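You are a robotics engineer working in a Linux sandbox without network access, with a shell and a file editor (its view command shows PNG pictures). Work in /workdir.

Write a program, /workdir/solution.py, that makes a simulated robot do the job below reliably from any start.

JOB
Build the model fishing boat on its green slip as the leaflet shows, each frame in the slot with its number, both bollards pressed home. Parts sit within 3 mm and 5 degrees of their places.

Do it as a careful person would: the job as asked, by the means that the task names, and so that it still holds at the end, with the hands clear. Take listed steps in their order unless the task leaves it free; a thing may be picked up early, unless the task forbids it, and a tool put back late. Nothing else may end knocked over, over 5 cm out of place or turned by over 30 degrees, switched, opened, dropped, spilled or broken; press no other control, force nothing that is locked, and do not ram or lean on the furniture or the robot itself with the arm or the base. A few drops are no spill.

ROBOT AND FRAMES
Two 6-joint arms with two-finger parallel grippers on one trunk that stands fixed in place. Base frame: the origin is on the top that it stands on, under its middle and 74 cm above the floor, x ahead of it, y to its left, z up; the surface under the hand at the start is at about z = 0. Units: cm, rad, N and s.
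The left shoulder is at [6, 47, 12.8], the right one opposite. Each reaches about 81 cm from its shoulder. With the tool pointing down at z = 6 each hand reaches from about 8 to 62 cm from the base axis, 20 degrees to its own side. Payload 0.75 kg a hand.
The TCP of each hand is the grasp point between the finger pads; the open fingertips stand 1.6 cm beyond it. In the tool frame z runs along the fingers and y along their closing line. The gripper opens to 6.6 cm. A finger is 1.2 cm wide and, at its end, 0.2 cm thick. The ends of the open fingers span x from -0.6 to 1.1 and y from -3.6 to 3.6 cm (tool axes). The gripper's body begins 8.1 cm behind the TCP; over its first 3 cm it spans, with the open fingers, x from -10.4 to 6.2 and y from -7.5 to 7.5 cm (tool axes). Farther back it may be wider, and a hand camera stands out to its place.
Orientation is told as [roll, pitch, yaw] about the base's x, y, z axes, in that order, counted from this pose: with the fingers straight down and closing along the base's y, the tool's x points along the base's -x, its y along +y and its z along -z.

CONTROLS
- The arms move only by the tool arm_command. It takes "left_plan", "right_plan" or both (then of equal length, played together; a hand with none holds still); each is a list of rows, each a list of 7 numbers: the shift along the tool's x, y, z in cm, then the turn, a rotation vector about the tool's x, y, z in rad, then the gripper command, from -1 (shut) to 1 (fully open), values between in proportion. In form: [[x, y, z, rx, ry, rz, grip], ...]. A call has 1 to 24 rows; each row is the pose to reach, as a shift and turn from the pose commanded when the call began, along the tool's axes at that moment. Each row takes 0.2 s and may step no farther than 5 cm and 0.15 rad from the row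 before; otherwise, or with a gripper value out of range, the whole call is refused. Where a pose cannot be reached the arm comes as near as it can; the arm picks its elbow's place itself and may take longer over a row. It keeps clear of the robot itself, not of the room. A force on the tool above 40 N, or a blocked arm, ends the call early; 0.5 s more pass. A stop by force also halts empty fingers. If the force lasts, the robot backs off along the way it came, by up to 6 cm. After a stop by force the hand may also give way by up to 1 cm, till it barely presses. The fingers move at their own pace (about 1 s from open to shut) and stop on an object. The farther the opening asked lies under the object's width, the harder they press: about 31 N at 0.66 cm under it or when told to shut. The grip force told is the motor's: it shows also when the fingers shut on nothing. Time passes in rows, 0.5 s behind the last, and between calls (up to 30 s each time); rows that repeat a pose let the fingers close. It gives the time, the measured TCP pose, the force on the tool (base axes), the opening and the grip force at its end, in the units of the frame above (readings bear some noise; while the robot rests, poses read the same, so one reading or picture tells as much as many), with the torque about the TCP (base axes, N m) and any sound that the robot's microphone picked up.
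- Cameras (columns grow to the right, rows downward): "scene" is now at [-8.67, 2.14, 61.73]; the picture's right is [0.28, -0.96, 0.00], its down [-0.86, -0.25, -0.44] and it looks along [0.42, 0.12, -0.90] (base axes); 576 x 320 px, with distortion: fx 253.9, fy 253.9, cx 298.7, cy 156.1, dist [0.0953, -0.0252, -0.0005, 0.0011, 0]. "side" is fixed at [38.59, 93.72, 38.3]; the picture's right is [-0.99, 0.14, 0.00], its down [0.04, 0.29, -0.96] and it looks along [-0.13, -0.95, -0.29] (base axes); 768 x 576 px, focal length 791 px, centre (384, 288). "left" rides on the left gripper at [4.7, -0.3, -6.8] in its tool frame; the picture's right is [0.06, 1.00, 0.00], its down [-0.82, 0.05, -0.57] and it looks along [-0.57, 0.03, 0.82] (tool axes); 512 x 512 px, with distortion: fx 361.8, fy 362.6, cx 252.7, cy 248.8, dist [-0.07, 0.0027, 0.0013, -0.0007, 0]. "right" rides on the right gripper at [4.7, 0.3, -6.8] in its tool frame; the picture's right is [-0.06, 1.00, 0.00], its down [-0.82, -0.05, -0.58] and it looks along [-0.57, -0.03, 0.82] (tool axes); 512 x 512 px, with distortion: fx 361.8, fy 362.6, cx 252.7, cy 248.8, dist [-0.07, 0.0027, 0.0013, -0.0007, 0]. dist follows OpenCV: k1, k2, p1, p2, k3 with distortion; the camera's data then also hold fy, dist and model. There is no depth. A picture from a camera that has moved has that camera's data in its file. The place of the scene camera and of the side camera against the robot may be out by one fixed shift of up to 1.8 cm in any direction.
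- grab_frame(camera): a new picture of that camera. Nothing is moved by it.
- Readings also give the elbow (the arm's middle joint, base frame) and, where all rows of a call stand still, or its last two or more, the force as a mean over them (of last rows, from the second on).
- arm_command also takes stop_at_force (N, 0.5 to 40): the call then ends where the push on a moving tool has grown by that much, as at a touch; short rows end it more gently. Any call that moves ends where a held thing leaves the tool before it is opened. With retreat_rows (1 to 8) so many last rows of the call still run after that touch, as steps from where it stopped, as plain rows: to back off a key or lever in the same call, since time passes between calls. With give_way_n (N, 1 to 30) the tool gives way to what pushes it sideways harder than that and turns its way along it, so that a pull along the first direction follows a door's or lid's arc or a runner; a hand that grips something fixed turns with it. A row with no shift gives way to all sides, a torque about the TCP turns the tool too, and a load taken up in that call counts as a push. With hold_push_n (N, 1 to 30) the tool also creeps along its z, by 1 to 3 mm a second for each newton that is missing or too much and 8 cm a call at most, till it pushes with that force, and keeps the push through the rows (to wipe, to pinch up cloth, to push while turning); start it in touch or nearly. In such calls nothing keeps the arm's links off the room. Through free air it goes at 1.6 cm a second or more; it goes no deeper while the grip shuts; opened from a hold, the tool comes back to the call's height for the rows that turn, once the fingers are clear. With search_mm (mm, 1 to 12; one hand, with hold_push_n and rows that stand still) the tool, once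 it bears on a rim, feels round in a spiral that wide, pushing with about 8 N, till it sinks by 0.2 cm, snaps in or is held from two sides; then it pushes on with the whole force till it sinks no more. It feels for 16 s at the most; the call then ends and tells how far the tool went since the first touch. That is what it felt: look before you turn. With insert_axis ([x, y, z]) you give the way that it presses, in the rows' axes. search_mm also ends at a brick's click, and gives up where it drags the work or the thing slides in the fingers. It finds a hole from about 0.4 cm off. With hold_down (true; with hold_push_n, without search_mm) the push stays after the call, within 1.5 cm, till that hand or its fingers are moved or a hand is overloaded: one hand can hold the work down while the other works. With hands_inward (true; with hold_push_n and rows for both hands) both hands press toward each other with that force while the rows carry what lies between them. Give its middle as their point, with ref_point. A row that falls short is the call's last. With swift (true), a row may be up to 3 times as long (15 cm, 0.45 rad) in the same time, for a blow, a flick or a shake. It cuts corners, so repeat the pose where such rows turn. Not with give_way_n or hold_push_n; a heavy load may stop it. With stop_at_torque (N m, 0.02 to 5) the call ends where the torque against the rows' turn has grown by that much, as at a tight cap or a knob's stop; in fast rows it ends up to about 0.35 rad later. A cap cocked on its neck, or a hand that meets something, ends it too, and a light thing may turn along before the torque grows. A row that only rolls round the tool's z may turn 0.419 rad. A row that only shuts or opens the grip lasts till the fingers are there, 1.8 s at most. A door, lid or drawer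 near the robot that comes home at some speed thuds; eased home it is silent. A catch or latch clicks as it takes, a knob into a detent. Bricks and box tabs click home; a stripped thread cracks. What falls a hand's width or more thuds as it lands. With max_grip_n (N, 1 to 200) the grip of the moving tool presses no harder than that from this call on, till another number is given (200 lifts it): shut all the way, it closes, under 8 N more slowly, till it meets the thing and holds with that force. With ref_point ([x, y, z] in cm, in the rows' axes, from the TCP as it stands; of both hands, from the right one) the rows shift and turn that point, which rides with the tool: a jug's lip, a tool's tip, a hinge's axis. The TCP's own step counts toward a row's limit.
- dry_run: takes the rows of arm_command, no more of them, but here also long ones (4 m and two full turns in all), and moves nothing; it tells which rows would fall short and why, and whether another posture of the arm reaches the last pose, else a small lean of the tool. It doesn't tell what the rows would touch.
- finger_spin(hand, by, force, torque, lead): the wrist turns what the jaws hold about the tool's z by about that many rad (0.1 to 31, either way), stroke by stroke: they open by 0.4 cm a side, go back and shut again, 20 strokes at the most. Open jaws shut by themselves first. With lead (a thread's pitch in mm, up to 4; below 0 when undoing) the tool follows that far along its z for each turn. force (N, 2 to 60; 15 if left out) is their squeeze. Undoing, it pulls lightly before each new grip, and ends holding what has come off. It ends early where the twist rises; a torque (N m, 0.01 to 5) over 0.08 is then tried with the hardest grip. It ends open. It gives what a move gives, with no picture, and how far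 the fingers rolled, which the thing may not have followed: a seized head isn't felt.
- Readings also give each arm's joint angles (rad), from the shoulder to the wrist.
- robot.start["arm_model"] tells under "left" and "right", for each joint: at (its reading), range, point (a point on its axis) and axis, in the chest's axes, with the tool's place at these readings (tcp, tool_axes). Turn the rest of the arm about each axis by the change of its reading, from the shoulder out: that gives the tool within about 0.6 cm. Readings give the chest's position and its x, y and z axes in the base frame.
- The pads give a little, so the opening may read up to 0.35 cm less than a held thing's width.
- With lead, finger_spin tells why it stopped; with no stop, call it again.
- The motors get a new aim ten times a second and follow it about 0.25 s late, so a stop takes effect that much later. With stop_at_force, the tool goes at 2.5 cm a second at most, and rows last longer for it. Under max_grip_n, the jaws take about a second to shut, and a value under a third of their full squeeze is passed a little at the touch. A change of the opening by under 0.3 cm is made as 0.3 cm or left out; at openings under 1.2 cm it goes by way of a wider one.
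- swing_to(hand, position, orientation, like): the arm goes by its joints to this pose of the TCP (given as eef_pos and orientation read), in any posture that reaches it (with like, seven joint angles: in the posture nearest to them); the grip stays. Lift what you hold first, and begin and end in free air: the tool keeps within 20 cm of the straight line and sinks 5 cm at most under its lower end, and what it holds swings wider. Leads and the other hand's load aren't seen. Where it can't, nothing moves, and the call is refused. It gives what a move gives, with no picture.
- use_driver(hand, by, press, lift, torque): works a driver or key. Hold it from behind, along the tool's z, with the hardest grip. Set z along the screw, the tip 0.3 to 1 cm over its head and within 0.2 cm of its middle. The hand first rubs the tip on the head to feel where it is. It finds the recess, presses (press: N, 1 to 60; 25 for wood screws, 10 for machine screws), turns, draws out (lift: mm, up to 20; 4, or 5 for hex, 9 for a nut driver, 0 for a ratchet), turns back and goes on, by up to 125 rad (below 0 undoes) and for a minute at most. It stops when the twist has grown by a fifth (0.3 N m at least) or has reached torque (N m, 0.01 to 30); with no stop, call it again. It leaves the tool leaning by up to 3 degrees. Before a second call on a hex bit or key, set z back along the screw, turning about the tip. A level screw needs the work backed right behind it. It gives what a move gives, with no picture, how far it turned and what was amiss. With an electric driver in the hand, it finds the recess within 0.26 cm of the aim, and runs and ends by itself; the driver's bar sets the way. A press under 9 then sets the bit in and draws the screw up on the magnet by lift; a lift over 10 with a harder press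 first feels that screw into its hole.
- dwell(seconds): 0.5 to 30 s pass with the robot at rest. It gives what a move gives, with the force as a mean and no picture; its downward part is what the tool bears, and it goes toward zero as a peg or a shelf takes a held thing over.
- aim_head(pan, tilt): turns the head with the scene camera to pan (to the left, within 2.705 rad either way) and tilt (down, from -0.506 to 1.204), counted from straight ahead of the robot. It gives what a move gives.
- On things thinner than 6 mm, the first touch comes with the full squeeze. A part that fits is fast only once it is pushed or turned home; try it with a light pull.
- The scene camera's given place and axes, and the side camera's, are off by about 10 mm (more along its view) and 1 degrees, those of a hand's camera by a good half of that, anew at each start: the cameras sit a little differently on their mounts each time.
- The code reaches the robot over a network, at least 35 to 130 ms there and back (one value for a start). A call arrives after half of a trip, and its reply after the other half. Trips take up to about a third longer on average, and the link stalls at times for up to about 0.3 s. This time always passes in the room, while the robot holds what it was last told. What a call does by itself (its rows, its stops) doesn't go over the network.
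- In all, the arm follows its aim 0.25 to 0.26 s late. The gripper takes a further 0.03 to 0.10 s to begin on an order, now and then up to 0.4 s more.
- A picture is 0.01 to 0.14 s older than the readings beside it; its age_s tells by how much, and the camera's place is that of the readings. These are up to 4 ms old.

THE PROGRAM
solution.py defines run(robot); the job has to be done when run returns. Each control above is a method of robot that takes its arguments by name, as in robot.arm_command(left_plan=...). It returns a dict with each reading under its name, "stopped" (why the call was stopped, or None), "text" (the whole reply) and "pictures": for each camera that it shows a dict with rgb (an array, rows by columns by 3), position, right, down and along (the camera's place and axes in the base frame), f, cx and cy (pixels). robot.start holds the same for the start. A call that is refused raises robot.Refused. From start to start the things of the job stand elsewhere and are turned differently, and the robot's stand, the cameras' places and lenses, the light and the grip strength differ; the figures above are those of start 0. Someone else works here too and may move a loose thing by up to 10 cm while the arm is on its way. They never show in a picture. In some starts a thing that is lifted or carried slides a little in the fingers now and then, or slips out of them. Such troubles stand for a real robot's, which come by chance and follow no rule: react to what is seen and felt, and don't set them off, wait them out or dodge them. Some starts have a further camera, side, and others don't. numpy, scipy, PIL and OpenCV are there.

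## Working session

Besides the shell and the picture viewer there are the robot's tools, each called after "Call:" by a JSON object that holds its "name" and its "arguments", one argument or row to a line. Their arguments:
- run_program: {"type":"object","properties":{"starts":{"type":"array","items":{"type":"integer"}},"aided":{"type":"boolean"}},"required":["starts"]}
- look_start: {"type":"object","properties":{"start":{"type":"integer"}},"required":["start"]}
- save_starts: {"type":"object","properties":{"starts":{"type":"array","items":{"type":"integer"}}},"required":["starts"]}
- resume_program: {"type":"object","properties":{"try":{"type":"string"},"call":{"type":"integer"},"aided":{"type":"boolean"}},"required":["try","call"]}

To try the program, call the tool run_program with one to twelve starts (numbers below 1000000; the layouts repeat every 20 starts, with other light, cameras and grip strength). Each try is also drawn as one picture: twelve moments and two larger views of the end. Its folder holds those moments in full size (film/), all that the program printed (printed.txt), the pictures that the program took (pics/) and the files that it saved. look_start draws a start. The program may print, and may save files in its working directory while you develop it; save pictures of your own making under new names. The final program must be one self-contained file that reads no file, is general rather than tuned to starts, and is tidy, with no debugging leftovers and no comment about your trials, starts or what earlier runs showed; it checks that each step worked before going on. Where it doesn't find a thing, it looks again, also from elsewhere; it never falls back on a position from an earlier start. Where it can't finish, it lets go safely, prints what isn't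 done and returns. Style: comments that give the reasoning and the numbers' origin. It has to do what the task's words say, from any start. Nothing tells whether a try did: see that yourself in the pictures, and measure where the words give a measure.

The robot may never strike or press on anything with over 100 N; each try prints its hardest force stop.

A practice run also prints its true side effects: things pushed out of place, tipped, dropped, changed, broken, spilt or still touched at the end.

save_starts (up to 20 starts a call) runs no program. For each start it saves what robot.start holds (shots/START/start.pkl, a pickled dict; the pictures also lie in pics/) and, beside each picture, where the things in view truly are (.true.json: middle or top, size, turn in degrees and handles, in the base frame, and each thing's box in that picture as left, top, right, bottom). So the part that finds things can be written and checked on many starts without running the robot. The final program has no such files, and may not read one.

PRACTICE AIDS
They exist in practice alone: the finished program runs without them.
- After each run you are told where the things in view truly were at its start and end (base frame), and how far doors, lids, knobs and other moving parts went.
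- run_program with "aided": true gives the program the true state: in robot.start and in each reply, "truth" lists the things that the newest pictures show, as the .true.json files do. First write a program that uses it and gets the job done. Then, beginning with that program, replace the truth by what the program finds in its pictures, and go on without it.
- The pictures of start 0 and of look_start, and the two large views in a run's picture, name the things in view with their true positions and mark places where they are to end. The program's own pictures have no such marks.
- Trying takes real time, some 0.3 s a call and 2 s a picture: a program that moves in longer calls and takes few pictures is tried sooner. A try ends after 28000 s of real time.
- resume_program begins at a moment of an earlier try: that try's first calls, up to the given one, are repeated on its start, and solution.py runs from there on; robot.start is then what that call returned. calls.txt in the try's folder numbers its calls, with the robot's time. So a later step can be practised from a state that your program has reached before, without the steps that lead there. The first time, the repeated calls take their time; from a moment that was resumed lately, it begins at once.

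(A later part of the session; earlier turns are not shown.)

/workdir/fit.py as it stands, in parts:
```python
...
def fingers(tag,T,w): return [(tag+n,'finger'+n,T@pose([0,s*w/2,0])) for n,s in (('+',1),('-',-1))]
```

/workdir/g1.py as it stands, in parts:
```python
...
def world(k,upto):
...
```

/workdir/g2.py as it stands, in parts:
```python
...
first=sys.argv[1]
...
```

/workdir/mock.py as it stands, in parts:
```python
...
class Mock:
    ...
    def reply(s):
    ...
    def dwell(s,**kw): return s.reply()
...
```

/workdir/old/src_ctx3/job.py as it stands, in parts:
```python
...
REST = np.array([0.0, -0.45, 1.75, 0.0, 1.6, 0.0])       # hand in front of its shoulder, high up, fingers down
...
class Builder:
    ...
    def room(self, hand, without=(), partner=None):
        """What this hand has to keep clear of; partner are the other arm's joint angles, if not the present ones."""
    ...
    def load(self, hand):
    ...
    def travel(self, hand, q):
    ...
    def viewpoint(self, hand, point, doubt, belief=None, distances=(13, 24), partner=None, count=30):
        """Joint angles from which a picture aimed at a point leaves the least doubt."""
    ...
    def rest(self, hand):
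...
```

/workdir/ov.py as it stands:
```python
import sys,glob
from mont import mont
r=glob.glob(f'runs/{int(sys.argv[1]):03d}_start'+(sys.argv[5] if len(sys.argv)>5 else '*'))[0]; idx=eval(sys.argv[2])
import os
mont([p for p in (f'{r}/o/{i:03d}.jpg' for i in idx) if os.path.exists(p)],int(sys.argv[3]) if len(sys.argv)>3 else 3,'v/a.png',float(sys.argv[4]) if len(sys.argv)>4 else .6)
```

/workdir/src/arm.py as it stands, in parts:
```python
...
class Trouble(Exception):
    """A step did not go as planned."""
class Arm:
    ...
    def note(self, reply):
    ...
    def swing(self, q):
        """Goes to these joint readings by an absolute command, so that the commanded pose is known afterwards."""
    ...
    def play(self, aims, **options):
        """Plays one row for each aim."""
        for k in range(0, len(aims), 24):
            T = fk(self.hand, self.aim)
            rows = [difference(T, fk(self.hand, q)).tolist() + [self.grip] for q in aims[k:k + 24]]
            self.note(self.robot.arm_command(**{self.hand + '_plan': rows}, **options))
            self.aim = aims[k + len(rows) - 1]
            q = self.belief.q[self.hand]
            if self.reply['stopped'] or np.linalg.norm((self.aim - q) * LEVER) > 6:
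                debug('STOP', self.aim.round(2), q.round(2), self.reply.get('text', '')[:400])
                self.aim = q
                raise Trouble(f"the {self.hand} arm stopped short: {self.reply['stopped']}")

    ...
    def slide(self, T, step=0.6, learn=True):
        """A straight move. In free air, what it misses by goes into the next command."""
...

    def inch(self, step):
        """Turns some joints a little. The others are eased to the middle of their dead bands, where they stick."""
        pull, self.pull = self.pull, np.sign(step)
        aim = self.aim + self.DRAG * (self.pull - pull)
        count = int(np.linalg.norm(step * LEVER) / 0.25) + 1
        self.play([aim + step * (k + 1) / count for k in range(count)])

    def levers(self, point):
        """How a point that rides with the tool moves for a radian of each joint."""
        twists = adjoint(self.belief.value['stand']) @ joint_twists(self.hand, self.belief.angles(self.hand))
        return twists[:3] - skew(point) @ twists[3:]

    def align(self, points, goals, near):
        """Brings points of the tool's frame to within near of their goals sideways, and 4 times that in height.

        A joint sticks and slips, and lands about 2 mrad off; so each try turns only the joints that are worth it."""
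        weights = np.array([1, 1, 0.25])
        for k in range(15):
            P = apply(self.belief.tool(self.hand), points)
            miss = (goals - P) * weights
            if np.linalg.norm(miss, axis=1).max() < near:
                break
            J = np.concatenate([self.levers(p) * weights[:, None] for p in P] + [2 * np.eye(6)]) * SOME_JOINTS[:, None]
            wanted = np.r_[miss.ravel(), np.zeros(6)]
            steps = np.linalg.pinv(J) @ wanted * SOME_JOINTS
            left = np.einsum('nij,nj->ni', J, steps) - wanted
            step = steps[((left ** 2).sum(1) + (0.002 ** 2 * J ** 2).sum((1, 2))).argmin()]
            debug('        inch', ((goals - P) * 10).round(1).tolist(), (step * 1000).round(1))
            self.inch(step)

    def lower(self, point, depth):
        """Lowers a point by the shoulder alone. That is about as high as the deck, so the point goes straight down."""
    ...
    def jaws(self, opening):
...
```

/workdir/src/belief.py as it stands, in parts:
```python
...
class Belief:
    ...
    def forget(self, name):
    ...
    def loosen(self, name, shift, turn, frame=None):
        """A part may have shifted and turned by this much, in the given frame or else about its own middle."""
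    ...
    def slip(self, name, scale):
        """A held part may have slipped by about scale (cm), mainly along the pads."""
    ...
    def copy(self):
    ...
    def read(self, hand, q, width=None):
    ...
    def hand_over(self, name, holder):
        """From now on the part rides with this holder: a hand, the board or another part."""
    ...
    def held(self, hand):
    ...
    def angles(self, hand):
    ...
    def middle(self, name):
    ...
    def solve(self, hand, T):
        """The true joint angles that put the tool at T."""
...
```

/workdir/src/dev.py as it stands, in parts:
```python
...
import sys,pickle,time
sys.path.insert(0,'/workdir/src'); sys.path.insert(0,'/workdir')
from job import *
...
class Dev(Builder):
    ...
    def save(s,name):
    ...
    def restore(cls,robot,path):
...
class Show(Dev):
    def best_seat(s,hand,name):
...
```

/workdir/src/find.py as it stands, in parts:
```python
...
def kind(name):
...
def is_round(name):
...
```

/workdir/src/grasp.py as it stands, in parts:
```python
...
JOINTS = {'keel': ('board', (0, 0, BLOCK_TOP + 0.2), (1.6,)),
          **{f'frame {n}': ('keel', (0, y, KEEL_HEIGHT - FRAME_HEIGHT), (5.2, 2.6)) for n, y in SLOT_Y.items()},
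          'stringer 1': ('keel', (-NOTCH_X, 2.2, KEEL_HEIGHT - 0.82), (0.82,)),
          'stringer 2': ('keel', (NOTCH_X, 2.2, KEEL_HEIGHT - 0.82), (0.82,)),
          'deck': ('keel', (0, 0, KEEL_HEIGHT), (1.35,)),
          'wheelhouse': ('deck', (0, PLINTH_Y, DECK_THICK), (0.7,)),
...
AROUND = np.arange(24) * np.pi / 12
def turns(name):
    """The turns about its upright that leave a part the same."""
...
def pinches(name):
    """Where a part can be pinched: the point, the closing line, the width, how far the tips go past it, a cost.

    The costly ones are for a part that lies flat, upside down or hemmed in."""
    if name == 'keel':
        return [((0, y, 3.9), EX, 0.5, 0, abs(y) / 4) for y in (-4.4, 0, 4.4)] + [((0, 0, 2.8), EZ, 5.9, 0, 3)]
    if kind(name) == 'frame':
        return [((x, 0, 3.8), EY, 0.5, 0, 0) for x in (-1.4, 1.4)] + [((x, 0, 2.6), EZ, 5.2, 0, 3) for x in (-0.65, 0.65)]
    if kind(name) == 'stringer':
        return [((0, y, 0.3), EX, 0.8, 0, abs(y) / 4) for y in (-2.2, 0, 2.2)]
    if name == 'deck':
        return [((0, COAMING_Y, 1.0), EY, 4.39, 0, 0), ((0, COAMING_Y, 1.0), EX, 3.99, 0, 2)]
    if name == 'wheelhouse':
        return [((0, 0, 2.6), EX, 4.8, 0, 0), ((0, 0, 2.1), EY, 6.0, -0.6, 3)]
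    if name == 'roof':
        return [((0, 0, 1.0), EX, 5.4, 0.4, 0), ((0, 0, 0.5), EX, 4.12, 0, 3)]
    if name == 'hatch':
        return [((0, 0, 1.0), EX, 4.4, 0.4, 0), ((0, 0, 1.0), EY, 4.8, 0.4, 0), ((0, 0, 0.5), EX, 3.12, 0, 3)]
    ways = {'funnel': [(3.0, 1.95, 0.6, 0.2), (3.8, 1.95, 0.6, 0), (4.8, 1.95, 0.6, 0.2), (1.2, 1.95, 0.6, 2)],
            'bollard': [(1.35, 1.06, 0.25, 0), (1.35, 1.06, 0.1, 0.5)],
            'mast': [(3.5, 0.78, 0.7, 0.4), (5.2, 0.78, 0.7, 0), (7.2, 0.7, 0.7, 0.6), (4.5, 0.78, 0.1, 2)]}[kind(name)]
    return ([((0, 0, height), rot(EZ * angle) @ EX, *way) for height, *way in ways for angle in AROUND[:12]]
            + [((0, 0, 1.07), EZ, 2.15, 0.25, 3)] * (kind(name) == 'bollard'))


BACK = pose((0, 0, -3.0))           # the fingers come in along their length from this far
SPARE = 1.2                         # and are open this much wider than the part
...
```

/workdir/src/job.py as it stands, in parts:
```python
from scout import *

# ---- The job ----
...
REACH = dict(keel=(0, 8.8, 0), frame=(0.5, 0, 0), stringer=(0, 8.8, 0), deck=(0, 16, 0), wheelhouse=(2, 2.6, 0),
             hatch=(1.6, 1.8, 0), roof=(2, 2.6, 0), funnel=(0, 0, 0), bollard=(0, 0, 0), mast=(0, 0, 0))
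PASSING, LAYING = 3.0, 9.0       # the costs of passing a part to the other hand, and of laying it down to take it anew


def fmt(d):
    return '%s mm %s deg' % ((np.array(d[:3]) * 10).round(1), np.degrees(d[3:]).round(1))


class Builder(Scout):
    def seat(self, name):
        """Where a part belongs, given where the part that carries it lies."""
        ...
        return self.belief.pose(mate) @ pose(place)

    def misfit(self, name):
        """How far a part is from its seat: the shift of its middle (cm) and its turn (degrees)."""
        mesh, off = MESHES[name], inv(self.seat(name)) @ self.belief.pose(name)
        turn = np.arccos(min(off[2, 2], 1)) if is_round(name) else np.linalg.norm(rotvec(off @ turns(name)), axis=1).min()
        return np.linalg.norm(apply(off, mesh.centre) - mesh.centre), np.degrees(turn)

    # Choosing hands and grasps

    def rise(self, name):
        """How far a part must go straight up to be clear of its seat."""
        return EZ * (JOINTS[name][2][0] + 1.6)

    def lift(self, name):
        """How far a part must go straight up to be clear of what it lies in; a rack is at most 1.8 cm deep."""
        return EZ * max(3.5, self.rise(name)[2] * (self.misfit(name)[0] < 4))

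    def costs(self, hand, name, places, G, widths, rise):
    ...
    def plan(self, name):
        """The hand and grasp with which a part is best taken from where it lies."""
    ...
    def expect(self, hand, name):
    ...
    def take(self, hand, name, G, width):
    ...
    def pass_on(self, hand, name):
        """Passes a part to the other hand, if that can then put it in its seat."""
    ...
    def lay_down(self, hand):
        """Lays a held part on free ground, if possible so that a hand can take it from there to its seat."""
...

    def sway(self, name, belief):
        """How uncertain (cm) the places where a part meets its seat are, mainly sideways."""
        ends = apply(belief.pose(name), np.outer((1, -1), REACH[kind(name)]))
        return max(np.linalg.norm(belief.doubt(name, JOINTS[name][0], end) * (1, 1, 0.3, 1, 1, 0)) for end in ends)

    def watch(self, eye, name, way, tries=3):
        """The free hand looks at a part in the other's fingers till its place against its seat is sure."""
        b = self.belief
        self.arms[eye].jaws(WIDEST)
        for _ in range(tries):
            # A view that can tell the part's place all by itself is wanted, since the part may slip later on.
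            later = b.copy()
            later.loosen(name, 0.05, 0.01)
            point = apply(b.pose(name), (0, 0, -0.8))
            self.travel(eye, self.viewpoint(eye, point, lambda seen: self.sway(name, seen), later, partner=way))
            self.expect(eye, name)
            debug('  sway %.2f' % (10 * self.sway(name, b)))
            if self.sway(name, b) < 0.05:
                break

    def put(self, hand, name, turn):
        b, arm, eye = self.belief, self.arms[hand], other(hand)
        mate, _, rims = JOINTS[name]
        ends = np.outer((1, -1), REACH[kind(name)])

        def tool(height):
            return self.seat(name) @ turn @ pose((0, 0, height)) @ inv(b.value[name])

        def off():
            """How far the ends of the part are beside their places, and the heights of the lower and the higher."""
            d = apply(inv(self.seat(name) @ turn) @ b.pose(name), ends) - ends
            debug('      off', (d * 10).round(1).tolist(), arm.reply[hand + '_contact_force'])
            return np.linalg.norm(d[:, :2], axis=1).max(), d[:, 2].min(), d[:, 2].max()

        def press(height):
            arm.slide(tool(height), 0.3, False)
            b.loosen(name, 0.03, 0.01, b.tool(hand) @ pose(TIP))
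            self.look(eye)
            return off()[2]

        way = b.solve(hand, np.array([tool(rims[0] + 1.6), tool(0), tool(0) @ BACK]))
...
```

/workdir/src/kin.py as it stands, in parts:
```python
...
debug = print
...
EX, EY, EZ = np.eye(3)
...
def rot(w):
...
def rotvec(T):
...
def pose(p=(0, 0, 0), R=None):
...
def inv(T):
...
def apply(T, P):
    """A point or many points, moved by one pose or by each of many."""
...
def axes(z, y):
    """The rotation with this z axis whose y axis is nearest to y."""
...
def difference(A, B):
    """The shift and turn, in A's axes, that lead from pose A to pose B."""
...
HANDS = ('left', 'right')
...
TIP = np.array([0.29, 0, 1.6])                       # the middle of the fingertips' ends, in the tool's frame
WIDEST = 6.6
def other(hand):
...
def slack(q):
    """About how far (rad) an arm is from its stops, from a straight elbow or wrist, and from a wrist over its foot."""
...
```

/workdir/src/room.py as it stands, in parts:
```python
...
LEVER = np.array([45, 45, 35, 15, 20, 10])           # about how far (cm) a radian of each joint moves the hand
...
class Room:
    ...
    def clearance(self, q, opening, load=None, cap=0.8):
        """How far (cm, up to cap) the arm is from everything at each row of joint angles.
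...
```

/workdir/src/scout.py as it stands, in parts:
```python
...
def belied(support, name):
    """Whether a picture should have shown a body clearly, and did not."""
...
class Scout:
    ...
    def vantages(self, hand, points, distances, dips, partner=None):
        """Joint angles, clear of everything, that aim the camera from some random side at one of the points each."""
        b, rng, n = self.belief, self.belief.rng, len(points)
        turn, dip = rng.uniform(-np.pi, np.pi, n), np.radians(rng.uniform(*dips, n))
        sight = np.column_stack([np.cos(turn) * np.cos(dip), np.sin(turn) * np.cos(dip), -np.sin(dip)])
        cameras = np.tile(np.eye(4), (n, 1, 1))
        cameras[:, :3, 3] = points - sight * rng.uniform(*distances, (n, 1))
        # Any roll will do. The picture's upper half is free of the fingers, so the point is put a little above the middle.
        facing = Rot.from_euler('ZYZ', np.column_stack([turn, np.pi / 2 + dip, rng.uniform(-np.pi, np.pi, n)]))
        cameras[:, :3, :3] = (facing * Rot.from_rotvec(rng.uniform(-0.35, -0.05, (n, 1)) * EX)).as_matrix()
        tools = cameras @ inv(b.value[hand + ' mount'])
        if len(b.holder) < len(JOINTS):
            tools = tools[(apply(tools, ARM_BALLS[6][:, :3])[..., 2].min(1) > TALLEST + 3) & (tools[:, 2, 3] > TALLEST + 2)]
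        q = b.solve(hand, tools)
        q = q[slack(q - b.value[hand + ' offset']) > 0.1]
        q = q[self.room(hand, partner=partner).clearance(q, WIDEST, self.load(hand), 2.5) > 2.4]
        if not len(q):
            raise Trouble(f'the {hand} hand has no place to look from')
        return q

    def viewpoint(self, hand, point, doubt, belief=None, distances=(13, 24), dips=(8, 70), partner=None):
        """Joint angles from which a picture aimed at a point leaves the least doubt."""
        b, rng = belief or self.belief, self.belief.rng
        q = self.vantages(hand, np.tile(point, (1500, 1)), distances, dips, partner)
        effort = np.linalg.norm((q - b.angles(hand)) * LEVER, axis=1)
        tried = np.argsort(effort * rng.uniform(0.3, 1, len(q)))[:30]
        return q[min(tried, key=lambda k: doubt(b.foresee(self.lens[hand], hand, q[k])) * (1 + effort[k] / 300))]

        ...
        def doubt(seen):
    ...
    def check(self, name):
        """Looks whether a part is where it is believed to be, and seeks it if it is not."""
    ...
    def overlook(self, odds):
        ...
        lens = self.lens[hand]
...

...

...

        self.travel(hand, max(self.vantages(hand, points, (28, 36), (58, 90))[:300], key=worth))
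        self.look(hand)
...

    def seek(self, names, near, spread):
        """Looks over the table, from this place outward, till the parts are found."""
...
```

```bash
cd /workdir && cp -r src old/src_ctx6 && python - <<'EOF'
import re
p='src/arm.py'; s=open(p).read()
a=s.index('    def inch(self'); b=s.index('    def levers(')
s=s[:a]+'''    def inch(self, step):
        """Turns some joints a little. The others are eased to the middle of their dead bands, where they stick."""
        pull, self.pull = self.pull, np.sign(step)
        aim = self.aim + self.DRAG * (self.pull - pull) * (1, 1, 1, 0, 0, 1)
        count = int(np.linalg.norm(step * LEVER) / 0.25) + 1
        # The wrist follows a small turn only with the next shift of the tool, so the shoulder rocks in its dead band.
        rock = np.eye(6)[1] * 0.006 * (-self.pull[1] or 1)
        self.play([aim + step * (k + 1) / count for k in range(count)] + [aim + step + rock, aim + step])

'''+s[b:]
s=s.replace("            debug('        inch', ((goals - P) * 10).round(1).tolist(), (step * 1000).round(1))\n","")
s=s.replace("        for k in range(15):\n            P = apply","        for _ in range(15):\n            P = apply")
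s=s.replace("                self.aim = q\n","                self.aim, self.pull = q, np.zeros(6)\n")
open(p,'w').write(s)

p='src/grasp.py'; s=open(p).read()
s=s.replace("'bollard': [(1.35, 1.06, 0.25, 0), (1.35, 1.06, 0.1, 0.5)],","'bollard': [(1.9, 1.34, 0.38, 0), (1.9, 1.34, 0.22, 0.7)],")
s=s.replace("[((0, 0, 1.07), EZ, 2.15, 0.25, 3)]","[((0, 0, 1.1), EZ, 2.19, 0.25, 3)]")
open(p,'w').write(s)

p='src/job.py'; s=open(p).read()
a=s.index('    def misfit('); b=s.index('    # Choosing hands and grasps')
s=s[:a]+'''    def misfit(self, name):
        """How far a part is from its seat: the shift (cm) where it meets it, and its turn (degrees)."""
        offs = inv(self.seat(name)) @ self.belief.pose(name) @ turns(name)
        turn = np.linalg.norm(rotvec(offs), axis=1)
        off = offs[turn.argmin()]
        turn = np.arccos(min(off[2, 2], 1)) if is_round(name) else turn.min()
        return np.linalg.norm(apply(off, ends(name)) - ends(name), axis=1).max(), np.degrees(turn)

    def seated(self, name):
        """Whether a part is in its seat. The job allows 0.3 cm and 5 degrees; a bollard stands 0.13 cm proud at first."""
        if self.belief.holder.get(name, 'left') in HANDS:
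            return False
        shift, turn = self.misfit(name)
        return shift < 0.3 and turn < 8 if kind(name) == 'bollard' else shift < 0.2 and turn < 4

'''+s[b:]
s=s.replace('''def fmt(d):''','''def ends(name):
    return np.outer((1, -1), REACH[kind(name)])


def fmt(d):''')
a=s.index('    def sway(')
s=s[:a]+'''    def sway(self, name, belief):
        """How uncertain (cm) the places where a part meets its seat are, mainly sideways."""
        return max(np.linalg.norm(belief.doubt(name, JOINTS[name][0], end) * (1, 1, 0.3, 1, 1, 0))
                   for end in apply(belief.pose(name), ends(name)))

    def make_way(self, eye, name, way):
        """The free hand leaves if it is near these joint angles of the other arm."""
        if self.room(eye, [name], way).clearance(self.belief.angles(eye)[None], WIDEST, None, 3)[0] < 2.9:
            self.rest(eye)

    def watch(self, eye, name, way):
        """The free hand looks at a part, clear of the other arm's way, till the part's place against its seat is sure."""
        b = self.belief
        self.arms[eye].jaws(WIDEST)
        # Seen from above, a pin that leans looks like one that has sunk.
        where = ((11, 18), (5, 30)) if kind(name) in ('bollard', 'mast') else ((13, 24), (8, 70))
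        for _ in range(3):
            # A view that can tell the part's place all by itself is wanted, since the part may slip later on.
            later = b.copy()
            later.loosen(name, 0.05, 0.01)
            point = apply(b.pose(name), (0, 0, -0.8 * (b.holder[name] in HANDS)))
            self.travel(eye, self.viewpoint(eye, point, lambda seen: self.sway(name, seen), later, *where, way))
            self.expect(eye, name)
            debug('  sway %.2f' % (10 * self.sway(name, b)))
            if self.sway(name, b) < 0.05:
                break

    def put(self, hand, name, turn):
        """Lowers a held part into its seat, rim by rim, under the eye of the other hand."""
        b, arm, eye = self.belief, self.arms[hand], other(hand)
        mate, _, rims = JOINTS[name]
        long, pin = max(REACH[kind(name)]) > 5, kind(name) in ('bollard', 'mast')
        near = 0.07 if long else 0.04 if pin else 0.05

        def place(height):
            return self.seat(name) @ turn @ pose((0, 0, height))

        def tool(height):
            return place(height) @ inv(b.value[name])

        def off(T):
            """How far the ends of the part are beside those of the pose T, and how high above them."""
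            d = apply(inv(T) @ b.pose(name), ends(name)) - ends(name)
            debug('      off', (d * 10).round(1).tolist(), arm.reply[hand + '_contact_force'], 'grip', fmt(difference(inv(grip), inv(b.value[name]))))
            return np.linalg.norm(d[:, :2], axis=1).max(), d[:, 2].max()

        def look():
            for camera in (hand, eye) if pin else (eye,):
                self.expect(camera, name)

        def sink(height):
            """Lowers the part to this height, or presses with about 1 N for each missing mm; tells where it has got."""
            depth = off(place(height))[1]
            if long or depth > 1.1:
                arm.slide(tool(height), 0.3, False)
            else:
                arm.lower(b.pose(name)[:3, 3], depth)
            b.loosen(name, 0.03, 0.01, b.tool(hand) @ pose(TIP))
            look()
            return off(place(0))[1]

        def enter(rim, aside):
            arm.slide(tool(rim + 0.35), 0.3)
            for _ in range(3):
                arm.align(apply(b.value[name], ends(name)), apply(aside @ place(rim + 0.35), ends(name)), near)
                look()
                if off(aside @ place(0))[0] < 1.5 * near:
                    break
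            return sink(rim - 0.5) < rim - 0.25

        way = b.solve(hand, np.array([tool(rims[0] + 4.5), tool(rims[0] + 1.6), tool(0), tool(0) @ BACK]))
        way = way[int(slack(way[0]) < 0.1 or np.abs(way[0] - way[1]).max() > 0.5):]
        self.make_way(eye, name, way)
        self.travel(hand, way[0])
        self.expect(hand, name)
        grip = b.value[name]
        arm.slide(tool(rims[0] + 1.6))
        self.watch(eye, name, way[-3:])
        for rim in rims:
            # If it is held up where it should fit, it is tried 0.7 mm to each side.
            for aside in (np.zeros(3), np.zeros(3), EX, EY, -EX, -EY):
                if enter(rim, pose(0.07 * aside)):
                    break
                arm.slide(pose(1.4 * EZ) @ b.tool(hand), 0.3, False)
                self.expect(hand, name)
                look()
                if np.linalg.norm(rotvec(inv(grip) @ b.value[name])) > 0.12:
                    raise Trouble('it has turned in the fingers')
            else:
                raise Trouble('it does not go in')
        if not any(sink(-depth) < 0.25 for depth in ((0.1,) if kind(name) == 'bollard' else (0.3, 0.7))):
            raise Trouble('it does not go down')
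        self.release(hand, name, mate)
        self.look(eye)
        self.look(hand)
        debug('seated', name, fmt(difference(self.seat(name) @ turn, b.pose(name))), b.doubt(name, mate).round(3))

    def release(self, hand, name, holder):
        b, arm = self.belief, self.arms[hand]
        # The arm first stops pushing, or it would spring forward as the fingers open.
        arm.slide(b.tool(hand), learn=False)
        b.hand_over(name, holder)
        arm.jaws(min(b.width[hand] + SPARE, WIDEST))
        b.loosen(name, 0.05, 0.015)
        arm.slide(b.tool(hand) @ BACK, 1.0)

    def press(self, name):
        """Presses a bollard home with the shut fingertips, while the other hand watches it sink."""
        b = self.belief
        head = MESHES[name].V[:, 2].max() * EZ
        G = np.array([pose(head - R @ TIP, R) for R in (axes(-EZ, rot(EZ * angle) @ EY) for angle in AROUND)])
        costs = np.array([self.costs(hand, name, [self.seat(name)], G, np.zeros(len(G)), 3 * EZ)[0] for hand in HANDS])
        if not np.isfinite(costs.min()):
            raise Trouble('neither hand can press it')
        which, k = np.unravel_index(costs.argmin(), costs.shape)
        hand, eye, arm = HANDS[which], HANDS[1 - which], self.arms[HANDS[which]]

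        def tool(height):
            return self.seat(name) @ pose(height * EZ) @ G[k]

        def proud():
            b.loosen(name, (0.005, 0.005, 0.05), 0.005)
            b.loosen('keel', 0.02, 0.003)
            self.expect(eye, name)
            return apply(inv(self.seat(name)) @ b.pose(name), head / 2)[2] - head[2] / 2

        way = b.solve(hand, np.array([tool(3), tool(0)]))
        self.make_way(eye, name, way)
        self.travel(hand, way[0])
        arm.jaws(0)
        self.expect(hand, name)
        self.watch(eye, name, way)
        arm.slide(tool(0.6), 0.3)
        for _ in range(2):
            self.look(eye)
            arm.align(TIP[None], apply(self.seat(name), [head + 0.5 * EZ]), 0.07)
        # Each step adds about 3.5 N to the push; a push fit takes up to 25 N.
        free, home, pad = np.array(arm.reply[hand + '_contact_force']), 0, self.seat(name)
        for _ in range(16):
            arm.lower(b.middle(name), 0.3)
            force = arm.reply[hand + '_contact_force']
            home = (home + 1) * (proud() < 0.04)
            debug('      press', fmt(difference(self.seat(name), b.pose(name))), 'pad', fmt(difference(pad, self.seat(name))), force, 'tip', (apply(inv(self.seat(name)) @ b.tool(hand), TIP) * 10).round(1))
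            if home >= 3 and force[2] - free[2] > self.PUSH or np.linalg.norm(force) > 34:
                break
        arm.slide(tool(3), 0.5, False)
        debug('      pressed', fmt(difference(self.seat(name), b.pose(name))), 'pad', fmt(difference(pad, self.seat(name))))
        if proud() > 0.06:
            raise Trouble('it does not go home')

    PUSH = 15

    def fit(self, name):
        """Brings a part to its seat from wherever it is, in as many grasps as that takes."""
        b = self.belief
        for _ in range(8):
            if self.seated(name):
                return self.press(name) if kind(name) == 'bollard' else None
            hand = b.holder[name] if b.holder[name] in HANDS else None
            turn = hand and self.best_seat(hand, name)
            if turn is not None:
                self.put(hand, name, turn)
            elif not hand:
                taker, G, width = self.plan(name)
                self.take(taker, name, G, width)
            elif not self.pass_on(hand, name):
                self.lay_down(hand)
                self.check(name)
        raise Trouble('no grasp leads to its place')

    # When things go wrong

    def back_off(self, hand):
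        """Takes a hand out of a tight place: an empty one the way that it came in, a loaded one straight up."""
        b, arm = self.belief, self.arms[hand]
        name = b.held(hand)
        if not name and arm.grip == -1 and b.width[hand] > SHUT:
            arm.jaws(min(b.width[hand] + SPARE, WIDEST))
        if self.room(hand).clearance(b.angles(hand)[None], b.width[hand], self.load(hand), 1.5)[0] < 1.4:
            for T in [pose(self.lift(name)) @ b.tool(hand)] if name else [b.tool(hand) @ BACK, pose(3 * EZ) @ b.tool(hand)]:
                with suppress(Trouble):
                    return arm.slide(T, 0.6, False)

    def withdraw(self):
        """Brings both arms to rest, the empty ones first, and makes sure of what they were last told."""
        b = self.belief
        hands = sorted(HANDS, key=lambda hand: bool(b.held(hand)))
        for hand in hands:
            self.back_off(hand)
        for hand in hands + hands:
            with suppress(Trouble):
                self.rest(hand)
        for hand in hands:
            self.rest(hand)
            self.arms[hand].swing(REST)

    def recover(self, name):
        """After a step has failed: gets the arms into free air and finds out where the part is."""
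        b = self.belief
        self.arms['left'].note(self.robot.dwell(seconds=1.5))
        if name in b.holder:
            self.last = b.pose(name)
            if b.holder[name] in HANDS and b.width[b.holder[name]] < SHUT:
                print(f'The {name} has left the fingers.')
                b.forget(name)
        self.withdraw()
        hand = b.holder.get(name)
        if hand in HANDS:
            for scale in (0.3, 1.0, 2.0):
                b.slip(name, scale)
                if not belied(self.look(hand), name):
                    break
        elif hand:
            self.check(name)
        else:
            self.seek([name], apply(self.last, MESHES[name].centre), 10)
        if name not in b.holder:
            raise Trouble('it is nowhere to be seen')

    def persist(self, name):
        """Fits a part, and tries again after each mishap; tells whether it is in its place."""
        for attempt in range(7):
            try:
                if attempt:
                    self.recover(name)
                self.fit(name)
                return True
            except (Trouble, self.robot.Refused) as trouble:
                print(f'{name}: {trouble}')
        return False
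'''
s=s.replace("from scout import *\n","from contextlib import suppress\nfrom scout import *\n")
s=s.replace("PASSING, LAYING = 3.0, 9.0 ","SHUT = 0.15                      # fingers that read less than this hold nothing; the thinnest part is 0.5 cm\nPASSING, LAYING = 3.0, 9.0 ")
open(p,'w').write(s)
EOF
cat > solution.py <<'EOF'
import sys; sys.path.insert(0,'/workdir/src')
from dev import *
def run(robot):
  try:
    s=Dev.restore(robot,'/workdir/runs/019_start5/ck_roof.pkl'); b=s.belief; s.k=0; s.PUSH=25
    for n in list(JOINTS)[-4:]:
        s.tag=n; ok=s.persist(n); print('DONE' if ok else 'FAILED',n,np.round(s.misfit(n),2),time.process_time()); s.save(n.replace(' ',''))
        if not ok: break
    s.withdraw()
  finally: print(' '*3200)
EOF
time python g2.py "bollard 1" 0 1 2 3 4 8 11 13 18 19 2>&1 | cut -c1-400
```

```text
0 [23.  5.  0.] 15s bollard 1: right 4.55 put 1.9 | bollard 2: right 13.05 put inf, lay bollard 2 [15.7  1.1  1.4] [0.96 0.26 0.1 ], left 1.84 put 1.28, FAIL the right hand has no place to look from
1 [28. -5.  0.] 12s bollard 1: right 2.9 put 1.97, FAIL the left hand has no place to look from | bollard 2: right 2.52 put 0.7, FAIL the right hand has no place to look from | tall mast: right 0.9 put 0.44, FAIL the left hand has no place to look from
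2 [28. -5.  0.] 5s bollard 1: FAIL neither hand can get at it | bollard 2: FAIL neither hand can get at it | tall mast: right 0.9 put 0.44, FAIL the left hand has no place to look from
3 [ 23. -10.   0.] 9s bollard 1: right 10.32 put inf, lay bollard 1 [ 16.6 -19.7   1.4] [1.  0.  0.1], right 1.46 put 0.65, FAIL the left hand has no place to look from | bollard 2: FAIL neither hand can get at it | tall mast: right 0.9 put 0.44, FAIL the left hand has no place to look from
4 [ 28. -10.   0.] 14s bollard 1: right 2.17 put 0.89, FAIL the left hand has no place to look from | bollard 2: right 10.09 put inf, lay bollard 2 [ 15.2 -28.2   1.4] [1.  0.  0.1], right 1.43 put 0.65 | tall mast: right 0.9 put 0.43, FAIL the left hand has no place to look from
8 [28.  5.  0.] 11s bollard 2: left 2.25 put 1.22, FAIL the right hand has no place to look from
11 [28. -5.  0.] 16s bollard 1: right 2.71 put 1.8, FAIL the left hand has no place to look from | bollard 2: right 9.79 put inf, lay bollard 2 [ 18.1 -26.9   1.4] [1.  0.  0.1], right 1.5 put 0.7, FAIL it does not go down
13 [28.  0.  0.] 8s bollard 1: right 2.45 put 0.61, FAIL the left hand has no place to look from | bollard 2: left 2.67 put 0.62, FAIL the right hand has no place to look from
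18 [23. -5.  0.] 11s bollard 1: FAIL neither hand can get at it | bollard 2: right 11.16 put inf, lay bollard 2 [19.5 -1.7  1.4] [1.  0.  0.1], left 1.53 put 0.88
19 [28.  5.  0.] 14s bollard 1: right 10.05 put inf, lay bollard 1 [ 13.9 -17.6   1.4] [1.  0.  0.1], right 1.35 put 0.61 | bollard 2: right 9.83 put inf, lay bollard 2 [-13.8 -16.7   0.5] [1.  0.  0.1], left 1.51 put 0.89, FAIL the right hand has no place to look from
real	1m56.427s
user	1m55.942s
sys	0m0.373s
```

```bash
cd /workdir && cat > g3.py <<'EOF'
from g1 import *
import kin,scout,job,find,arm
os.chdir('/tmp/m')
for m in (scout,job,find,arm): m.debug=lambda *a:None
def watch(s,eye,name,way):
    b=s.belief; out=[]
    for d,dip in (((11,18),(5,30)),((11,24),(5,30)),((11,24),(30,45)),((24,34),(5,30))):
        t=time.time()
        try: n=len(s.vantages(eye,np.tile(apply(b.pose(name),(0,0,-.8)),(12000,1)),d,dip,way))
        except Trouble: n=0
        out.append(n)
    print('   ',name,'eye',eye,out,'%.1f'%(time.time()-t),flush=True)
Dev.watch=watch
for k in map(int,sys.argv[1:]):
    s,b,org=world(k,'bollard 1'); print(k,org.round())
    for n in list(JOINTS)[-4:]:
        try: s.fit(n)
        except Trouble as e:
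            print('   ',n,e); b.place(n,s.seat(n),.01,.001)
            for h in HANDS: s.arms[h].swing(REST)
EOF
python g3.py 0 1 4 8 13
```

```text
0 [23.  5.  0.]
    bollard 1 eye left [138, 394, 1027, 1586] 0.2
    bollard 1 eye left [41, 196, 301, 1271] 0.2
    bollard 2 eye right [4, 119, 387, 1054] 0.2
    bollard 2 eye right [0, 30, 80, 840] 0.2
    tall mast eye left [84, 452, 879, 2207] 0.2
    short mast eye left [1308, 2258, 2797, 2524] 0.2
1 [28. -5.  0.]
    bollard 1 eye left [9, 100, 431, 973] 0.2
    bollard 1 eye left [1, 52, 150, 708] 0.2
    bollard 2 eye left [994, 1596, 1821, 2724] 0.2
    bollard 2 eye right [4, 128, 192, 1381] 0.2
    tall mast eye left [3, 137, 242, 1409] 0.2
    short mast eye left [709, 1882, 1399, 2973] 0.2
4 [ 28. -10.   0.]
    bollard 1 eye left [0, 13, 50, 732] 0.2
    bollard 1 eye left [0, 27, 98, 520] 0.1
    bollard 2 eye left [956, 1589, 1570, 2614] 0.2
    bollard 2 eye right [6, 206, 307, 1651] 0.2
    tall mast eye left [26, 139, 515, 1218] 0.2
    short mast eye left [621, 1716, 1246, 2854] 0.2
8 [28.  5.  0.]
    bollard 1 eye left [56, 239, 629, 1499] 0.2
    bollard 1 eye left [17, 178, 293, 1213] 0.2
    bollard 2 eye right [2, 53, 214, 1119] 0.2
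    bollard 2 eye right [0, 20, 57, 836] 0.2
    tall mast eye left [79, 382, 558, 2005] 0.2
    short mast eye left [1163, 2212, 2573, 2686] 0.2
13 [28.  0.  0.]
    bollard 1 eye left [11, 123, 286, 1202] 0.2
    bollard 1 eye left [3, 95, 196, 937] 0.2
    bollard 2 eye right [4, 94, 219, 1314] 0.2
    bollard 2 eye right [0, 57, 153, 1083] 0.2
    tall mast eye left [50, 311, 667, 1727] 0.2
    short mast eye left [1031, 2168, 2162, 2963] 0.2
```

```bash
cd /workdir && python - <<'EOF'
p='src/scout.py'; s=open(p).read()
s=s.replace('''        q = q[self.room(hand, partner=partner).clearance(q, WIDEST, self.load(hand), 2.5) > 2.4]
        if not len(q):
            raise Trouble(f'the {hand} hand has no place to look from')
        return q
''','''        q = q[self.room(hand, partner=partner).clearance(q, WIDEST, self.load(hand), 2.5) > 2.4]
        if len(q) < 8 and distances[1] < 45:
            return self.vantages(hand, points, (distances[0], distances[1] + 6), (dips[0], min(dips[1] + 8, 90)), partner)
        if not len(q):
            raise Trouble(f'the {hand} hand has no place to look from')
        return q[:300]
''')
s=s.replace("np.tile(point, (1500, 1))","np.tile(point, (12000, 1))")
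s=s.replace("(58, 90))[:300], key=worth)","(58, 90)), key=worth)")
s=s.replace("        q = q[slack(q - b.value[hand + ' offset']) > 0.1]\n","        q = q[slack(q - b.value[hand + ' offset']) > 0.1][:2500]\n")
open(p,'w').write(s)
p='src/job.py'; s=open(p).read()
s=s.replace("((11, 18), (5, 30))","((11, 24), (5, 32))")
open(p,'w').write(s)
EOF
cat solution.py
```

```text
import sys; sys.path.insert(0,'/workdir/src')
from dev import *
def run(robot):
  try:
    s=Dev.restore(robot,'/workdir/runs/019_start5/ck_roof.pkl'); b=s.belief; s.k=0; s.PUSH=25
    for n in list(JOINTS)[-4:]:
        s.tag=n; ok=s.persist(n); print('DONE' if ok else 'FAILED',n,np.round(s.misfit(n),2),time.process_time()); s.save(n.replace(' ',''))
        if not ok: break
    s.withdraw()
  finally: print(' '*3200)
```

Call:
{"name": "resume_program", "arguments": {
  "try": "019_start5",
  "call": 689
}}

```text
start 5: the program crashed; ended at 1658 s after 85 calls; force stops 0; side effects: mb bollard1 is still touched; picture: runs/026_start5/film.png
truly, at the start (base frame, cm): boat keel middle [46.3, -0.1, 5.4], turned -90.0 degrees; red dot frame middle [25.7, 33.5, 3.5], turned 0.0 degrees; orange dot frame middle [41.3, 33.5, 3.5], turned 0.0 degrees; yellow dot frame middle [30.9, 33.5, 3.5], turned 0.0 degrees; green dot frame middle [46.5, 33.5, 3.5], turned 0.0 degrees; blue dot frame middle [36.1, 33.5, 3.5], turned 0.0 degrees; purple dot frame middle [20.5, 33.5, 3.5], turned 0.0 degrees; deck stringer middle [35.5, 20.8, 2.2], turned 0.0 degrees; deck stringer middle [35.5, 24.4, 2.2], turned 0.0 degrees; boat deck middle [36.7, 0.0, 2.7], turned -90.0 degrees; white wheelhouse middle [45.0, -22.7, 3.0], turned -99.0 degrees; wheelhouse roof middle [48.4, -39.5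, 1.5], turned 132.0 degrees; hatch cover middle [34.5, -27.7, 1.8], turned 140.0 degrees; boat funnel middle [28.4, -37.5, 3.8], turned -1.0 degrees; tall mast middle [25.0, -22.5, 7.2], turned -90.0 degrees; short mast middle [25.0, -27.5, 5.4], turned -90.0 degrees
truly, at the end (base frame, cm): boat keel middle [23.1, -0.1, 7.6], turned -90.0 degrees; red dot frame middle [23.1, 11.0, 8.1], turned -90.0 degrees; orange dot frame middle [23.1, 6.6, 8.1], turned -90.0 degrees; yellow dot frame middle [23.1, 2.3, 8.1], turned -89.0 degrees; green dot frame middle [23.1, -2.1, 8.1], turned -89.0 degrees; blue dot frame middle [23.1, -6.5, 8.1], turned -89.0 degrees; purple dot frame middle [23.1, -10.9, 8.1], turned 90.0 degrees; deck stringer middle [20.5, 2.2, 10.3], turned -90.0 degrees; deck stringer middle [25.7, 2.3, 10.3], turned -90.0 degrees; boat deck middle [23.1, 0.1, 11.6], turned -90.0 degrees; white wheelhouse middle [23.1, 5.5, 13.2], turned -90.0 degrees; wheelhouse roof middle [23.0, 5.4, 15.2], turned -90.0 degrees; hatch cover middle [23.1, -4.5, 12.3], turned 90.0 degrees; boat funnel middle [23.1, 0.3, 14.0], turned -61.0 degrees; tall mast middle [25.0, -22.5, 7.2], turned -90.0 degrees; short mast middle [25.0, -27.5, 5.4], turned -90.0 degrees
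                                                                                                                                                                                                                                                                                                                               
Traceback (most recent call last):
  File "solution.py", line 7, in run
    s.tag=n; ok=s.persist(n); print('DONE' if ok else 'FAILED',n,np.round(s.misfit(n),2),time.process_time()); s.save(n.replace(' ',''))
                ~~~~~~~~~^^^
  File "/workdir/src/job.py", line 438, in persist
    self.fit(name)
    ~~~~~~~~^^^^^^
  File "/workdir/src/job.py", line 379, in fit
    self.lay_down(hand)
    ~~~~~~~~~~~~~^^^^^^
  File "/workdir/src/job.py", line 201, in lay_down
    self.look(hand)
    ~~~~~~~~~^^^^^^
  File "/workdir/src/scout.py", line 86, in look
    support = self.shoot(hand)
  File "/workdir/src/dev.py", line 24, in shoot
    sup=b.see(s.lens[hand],hand)
  File "/workdir/src/belief.py", line 258, in see
    support = self.fit(picture, hand)
  File "/workdir/src/belief.py", line 289, in fit
    step = self.acquire(picture, hand)
  File "/workdir/src/belief.py", line 242, in acquire
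    u, _ = search(picture, view.camera, lambda scale: view.sample_of(owners, scale), spread, self.rng)
           ~~~~~~^^^^^^^^^^^^^^^^^^^^^^^^^^^^^^^^^^^^^^^^^^^^^^^^^^^^^^^^^^^^^^^^^^^^^^^^^^^^^^^^^^^^^
  File "/workdir/src/sight.py", line 185, in search
    score = agreement(picture, camera, S, swarm @ ways @ spread.T, scale) - 0.002 * (swarm ** 2).sum(1)
            ~~~~~~~~~^^^^^^^^^^^^^^^^^^^^^^^^^^^^^^^^^^^^^^^^^^^^^^^^^^^^
  File "/workdir/src/sight.py", line 164, in agreement
    a, b = (cv2.remap(picture.blurred(scale), uv + k * across, None, cv2.INTER_LINEAR, borderMode=cv2.BORDER_REPLICATE)
    ^^^^
  File "/workdir/src/sight.py", line 164, in <genexpr>
    a, b = (cv2.remap(picture.blurred(scale), uv + k * across, None, cv2.INTER_LINEAR, borderMode=cv2.BORDER_REPLICATE)
            ~~~~~~~~~^^^^^^^^^^^^^^^^^^^^^^^^^^^^^^^^^^^^^^^^^^^^^^^^^^^^^^^^^^^^^^^^^^^^^^^^^^^^^^^^^^^^^^^^^^^^^^^^^^
cv2.error: OpenCV(4.12.0) /io/opencv/modules/imgproc/src/imgwarp.cpp:1703: error: (-215:Assertion failed) !_map1.empty() in function 'remap'
```

```bash
cd /workdir && ls runs | tail -3 && cut -c1-220 runs/026_start5/printed.txt | head -90
```

```text
024_start5
025_start5
026_start5
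plan bollard 1 right 2.18 put 0.87 [-0.3  0.   1.7] [-0.87  0.   -0.5 ] [-0.5   0.    0.87]
  [0 r bollard 1] jump 1.5 keel:0.39/83 frame 1:0.30/23 stringer 1:0.39/23
  [1 r bollard 1] jump 1.3 board:0.54/291 keel:0.42/111 frame 1:0.50/34
at grasp [-0.5 -0.1 -0.7] mm [-0.1  0.   0.1] deg
width 1.26 24.7
  [2 r bollard 1] jump 0.6 frame 1:0.43/44 bollard 1:1.00/18
in hand [ 0.1  0.  -0. ] mm [0.2 0.3 1.1] deg
  [3 r bollard 1] jump 0.5 bollard 1:1.00/30
  [4 l bollard 1] jump 0.4 frame 1:0.11/27 bollard 1:0.86/14
  sway 1.78
  [5 l bollard 1] jump 0.3 frame 1:0.12/32 frame 2:0.33/21 bollard 1:0.84/19
  sway 1.41
  [6 l bollard 1] jump 0.8 bollard 1:0.87/15
  sway 0.85
  [7 r bollard 1] jump 0.4 bollard 1:1.00/27
  [8 l bollard 1] jump 0.1 bollard 1:0.69/13 right finger +:0.51/41
      off [[0.3, -0.0, 10.8], [0.3, -0.0, 10.8]] [-0.4, -0.9, -0.7] grip [-1.2 -0.1  1.4] mm [-0.2  1.2 -0.5] deg
      off [[0.3, -0.0, 8.9], [0.3, -0.0, 8.9]] [-0.4, -0.9, -0.7] grip [-1.2 -0.1  1.4] mm [-0.2  1.2 -0.5] deg
  [9 r bollard 1] jump 0.3 bollard 1:0.87/30
  [10 l bollard 1] jump 0.3 bollard 1:0.56/9
      off [[0.1, -0.0, 1.8], [0.1, -0.0, 1.8]] [0.6, -5.8, 3.3] grip [-1.1 -0.1  1.3] mm [-0.1  1.  -0.5] deg
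      off [[0.1, -0.0, 2.8], [0.1, -0.0, 2.8]] [0.6, -5.8, 3.3] grip [-1.1 -0.1  1.3] mm [-0.1  1.  -0.5] deg
  [11 r bollard 1] jump 0.2 bollard 1:0.93/29
  [12 l bollard 1] jump 0.1 bollard 1:0.30/10
      off [[0.2, -0.4, 1.5], [0.2, -0.4, 1.5]] [-0.2, -0.1, 4.3] grip [-1.  -0.1  1.2] mm [-0.   1.1 -0.4] deg
  [13 l bollard 1] jump 0.2 
  [14 r bollard 1] jump 0.4 
seated bollard 1 [-0.1  0.   1.2] mm [ 1.2  0.6 -0.2] deg [0.023 0.018 0.026 0.017 0.021 0.055]
  [15 r bollard 1] jump 0.4 right finger +:0.06/164 right finger -:0.02/158
  [16 l bollard 1] jump 0.7 frame 1:0.35/17 frame 2:0.44/18 wheelhouse:0.53/102
  sway 0.43
  [17 l bollard 1] jump 0.1 wheelhouse:0.51/100
  [18 l bollard 1] jump 0.1 wheelhouse:0.52/100
  [19 l bollard 1] jump 0.2 wheelhouse:0.45/100
      press [ 0.2 -0.1  1. ] mm [   1.4   -2.  -179.5] deg pad [0.1 0.2 0.1] mm [-0. -0.  0.] deg [0.7, -0.5, 1.5] tip [ 0.1  0.4 24.3]
  [20 l bollard 1] jump 0.1 wheelhouse:0.47/97
      press [ 0.2 -0.1  1. ] mm [   1.5   -2.  -179.4] deg pad [0.2 0.2 0.1] mm [-0. -0.  0.] deg [-0.7, -1.7, 4.8] tip [ 0.   0.8 24.1]
  [21 l bollard 1] jump 0.1 wheelhouse:0.49/91
      press [ 0.2 -0.1  0.8] mm [   1.7   -2.1 -179.2] deg pad [ 0.5  0.3 -0.1] mm [-0.   0.2  0. ] deg [-2.6, -3.9, 9.2] tip [ 0.3  1.1 24.5]
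  [22 l bollard 1] jump 0.1 frame 1:0.11/19 wheelhouse:0.43/96
      press [ 0.2 -0.1  0.3] mm [   1.8   -2.1 -179.2] deg pad [ 0.8  0.4 -0.1] mm [0.  0.3 0. ] deg [-0.5, -3.1, 12.2] tip [-0.4  1.3 23.7]
  [23 l bollard 1] jump 0.2 frame 1:0.25/16 wheelhouse:0.44/98
      press [ 0.3 -0.1 -0.1] mm [   1.9   -2.2 -179. ] deg pad [ 1.2  0.7 -0.1] mm [-0.   0.6  0. ] deg [-0.9, -5.2, 14.5] tip [-0.1  0.6 23.1]
  [24 l bollard 1] jump 0.2 wheelhouse:0.40/96
      press [ 0.3 -0.2 -0.2] mm [   2.1   -2.2 -178.9] deg pad [ 1.7  0.8 -0.3] mm [-0.  1.  0.] deg [-3.5, -7.9, 16.1] tip [ 0.   0.7 23.1]
  [25 l bollard 1] jump 0.1 wheelhouse:0.42/97
      press [ 0.3 -0.2 -0.4] mm [   2.3   -2.3 -179. ] deg pad [ 1.8  1.  -0.3] mm [0.  1.1 0. ] deg [-2.3, -5.3, 21.8] tip [-0.   0.7 23.1]
  [26 l bollard 1] jump 0.1 wheelhouse:0.43/95
      press [ 0.4 -0.2 -0.3] mm [   2.6   -2.4 -179.2] deg pad [ 2.   1.1 -0.4] mm [0.  1.2 0. ] deg [-3.4, -7.2, 26.4] tip [-0.   0.9 23.1]
      pressed [ 0.4 -0.2 -0.3] mm [   2.6   -2.4 -179.2] deg pad [ 2.   1.1 -0.4] mm [0.  1.2 0. ] deg
  [27 l bollard 1] jump 0.1 wheelhouse:0.40/84
DONE bollard 1 [0.04 2.21] 37.061860866
CHECKPOINT bollard1 call 759
plan bollard 2 right 10.49 put inf [-0.4  0.   2. ] [-0.97  0.    0.26] [-0.26  0.   -0.97]
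  [28 r bollard 2] jump 1.2 
  [29 r bollard 2] jump 0.6 
at grasp [-0.3  0.6 -0.1] mm [-0.   0.1 -0.3] deg
width 1.26 22.6
  [30 r bollard 2] jump 0.6 bollard 2:0.96/47
in hand [ 0.2  0.  -0.3] mm [-0.2 -1.1 -0.2] deg
lay bollard 2 [17.5 -3.9  1.4] [1.  0.  0.1] 2.94
/workdir/src/sight.py:158: RuntimeWarning: Mean of empty slice.
  centre = S['P'].mean(0)
numpy/_core/_methods.py:136: RuntimeWarning: invalid value encountered in divide
  ret = um.true_divide(
                                                                                                                                                                                                                            
Traceback (most recent call last):
  File "solution.py", line 7, in run
    s.tag=n; ok=s.persist(n); print('DONE' if ok else 'FAILED',n,np.round(s.misfit(n),2),time.process_time()); s.save(n.replace(' ',''))
                ~~~~~~~~~^^^
  File "/workdir/src/job.py", line 438, in persist
    self.fit(name)
    ~~~~~~~~^^^^^^
  File "/workdir/src/job.py", line 379, in fit
    self.lay_down(hand)
    ~~~~~~~~~~~~~^^^^^^
  File "/workdir/src/job.py", line 201, in lay_down
    self.look(hand)
    ~~~~~~~~~^^^^^^
  File "/workdir/src/scout.py", line 86, in look
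    support = self.shoot(hand)
  File "/workdir/src/dev.py", line 24, in shoot
    sup=b.see(s.lens[hand],hand)
  File "/workdir/src/belief.py", line 258, in see
    support = self.fit(picture, hand)
  File "/workdir/src/belief.py", line 289, in fit
```

```bash
cd /workdir && python ov.py 26 "[4,6,10,15,16,26]" 3 .75 && grep -n "" runs/026_start5/calls.txt | sed -n 725,745p | cut -c1-150
```

```text
725:725 1568.1 s arm_command
726:726 1570.0 s arm_command
727:727 1570.0 s grab_frame
728:728 1570.3 s grab_frame
729:729 1576.4 s arm_command
730:730 1579.9 s arm_command
731:731 1581.3 s arm_command
732:732 1581.4 s grab_frame
733:733 1589.1 s arm_command
734:734 1590.5 s arm_command
735:735 1590.6 s grab_frame
736:736 1594.9 s arm_command
737:737 1595.0 s grab_frame
738:738 1597.4 s arm_command
739:739 1598.6 s arm_command
740:740 1599.8 s arm_command
741:741 1599.8 s grab_frame
742:742 1602.4 s arm_command
743:743 1602.5 s grab_frame
744:744 1605.1 s arm_command
745:745 1605.2 s grab_frame
```

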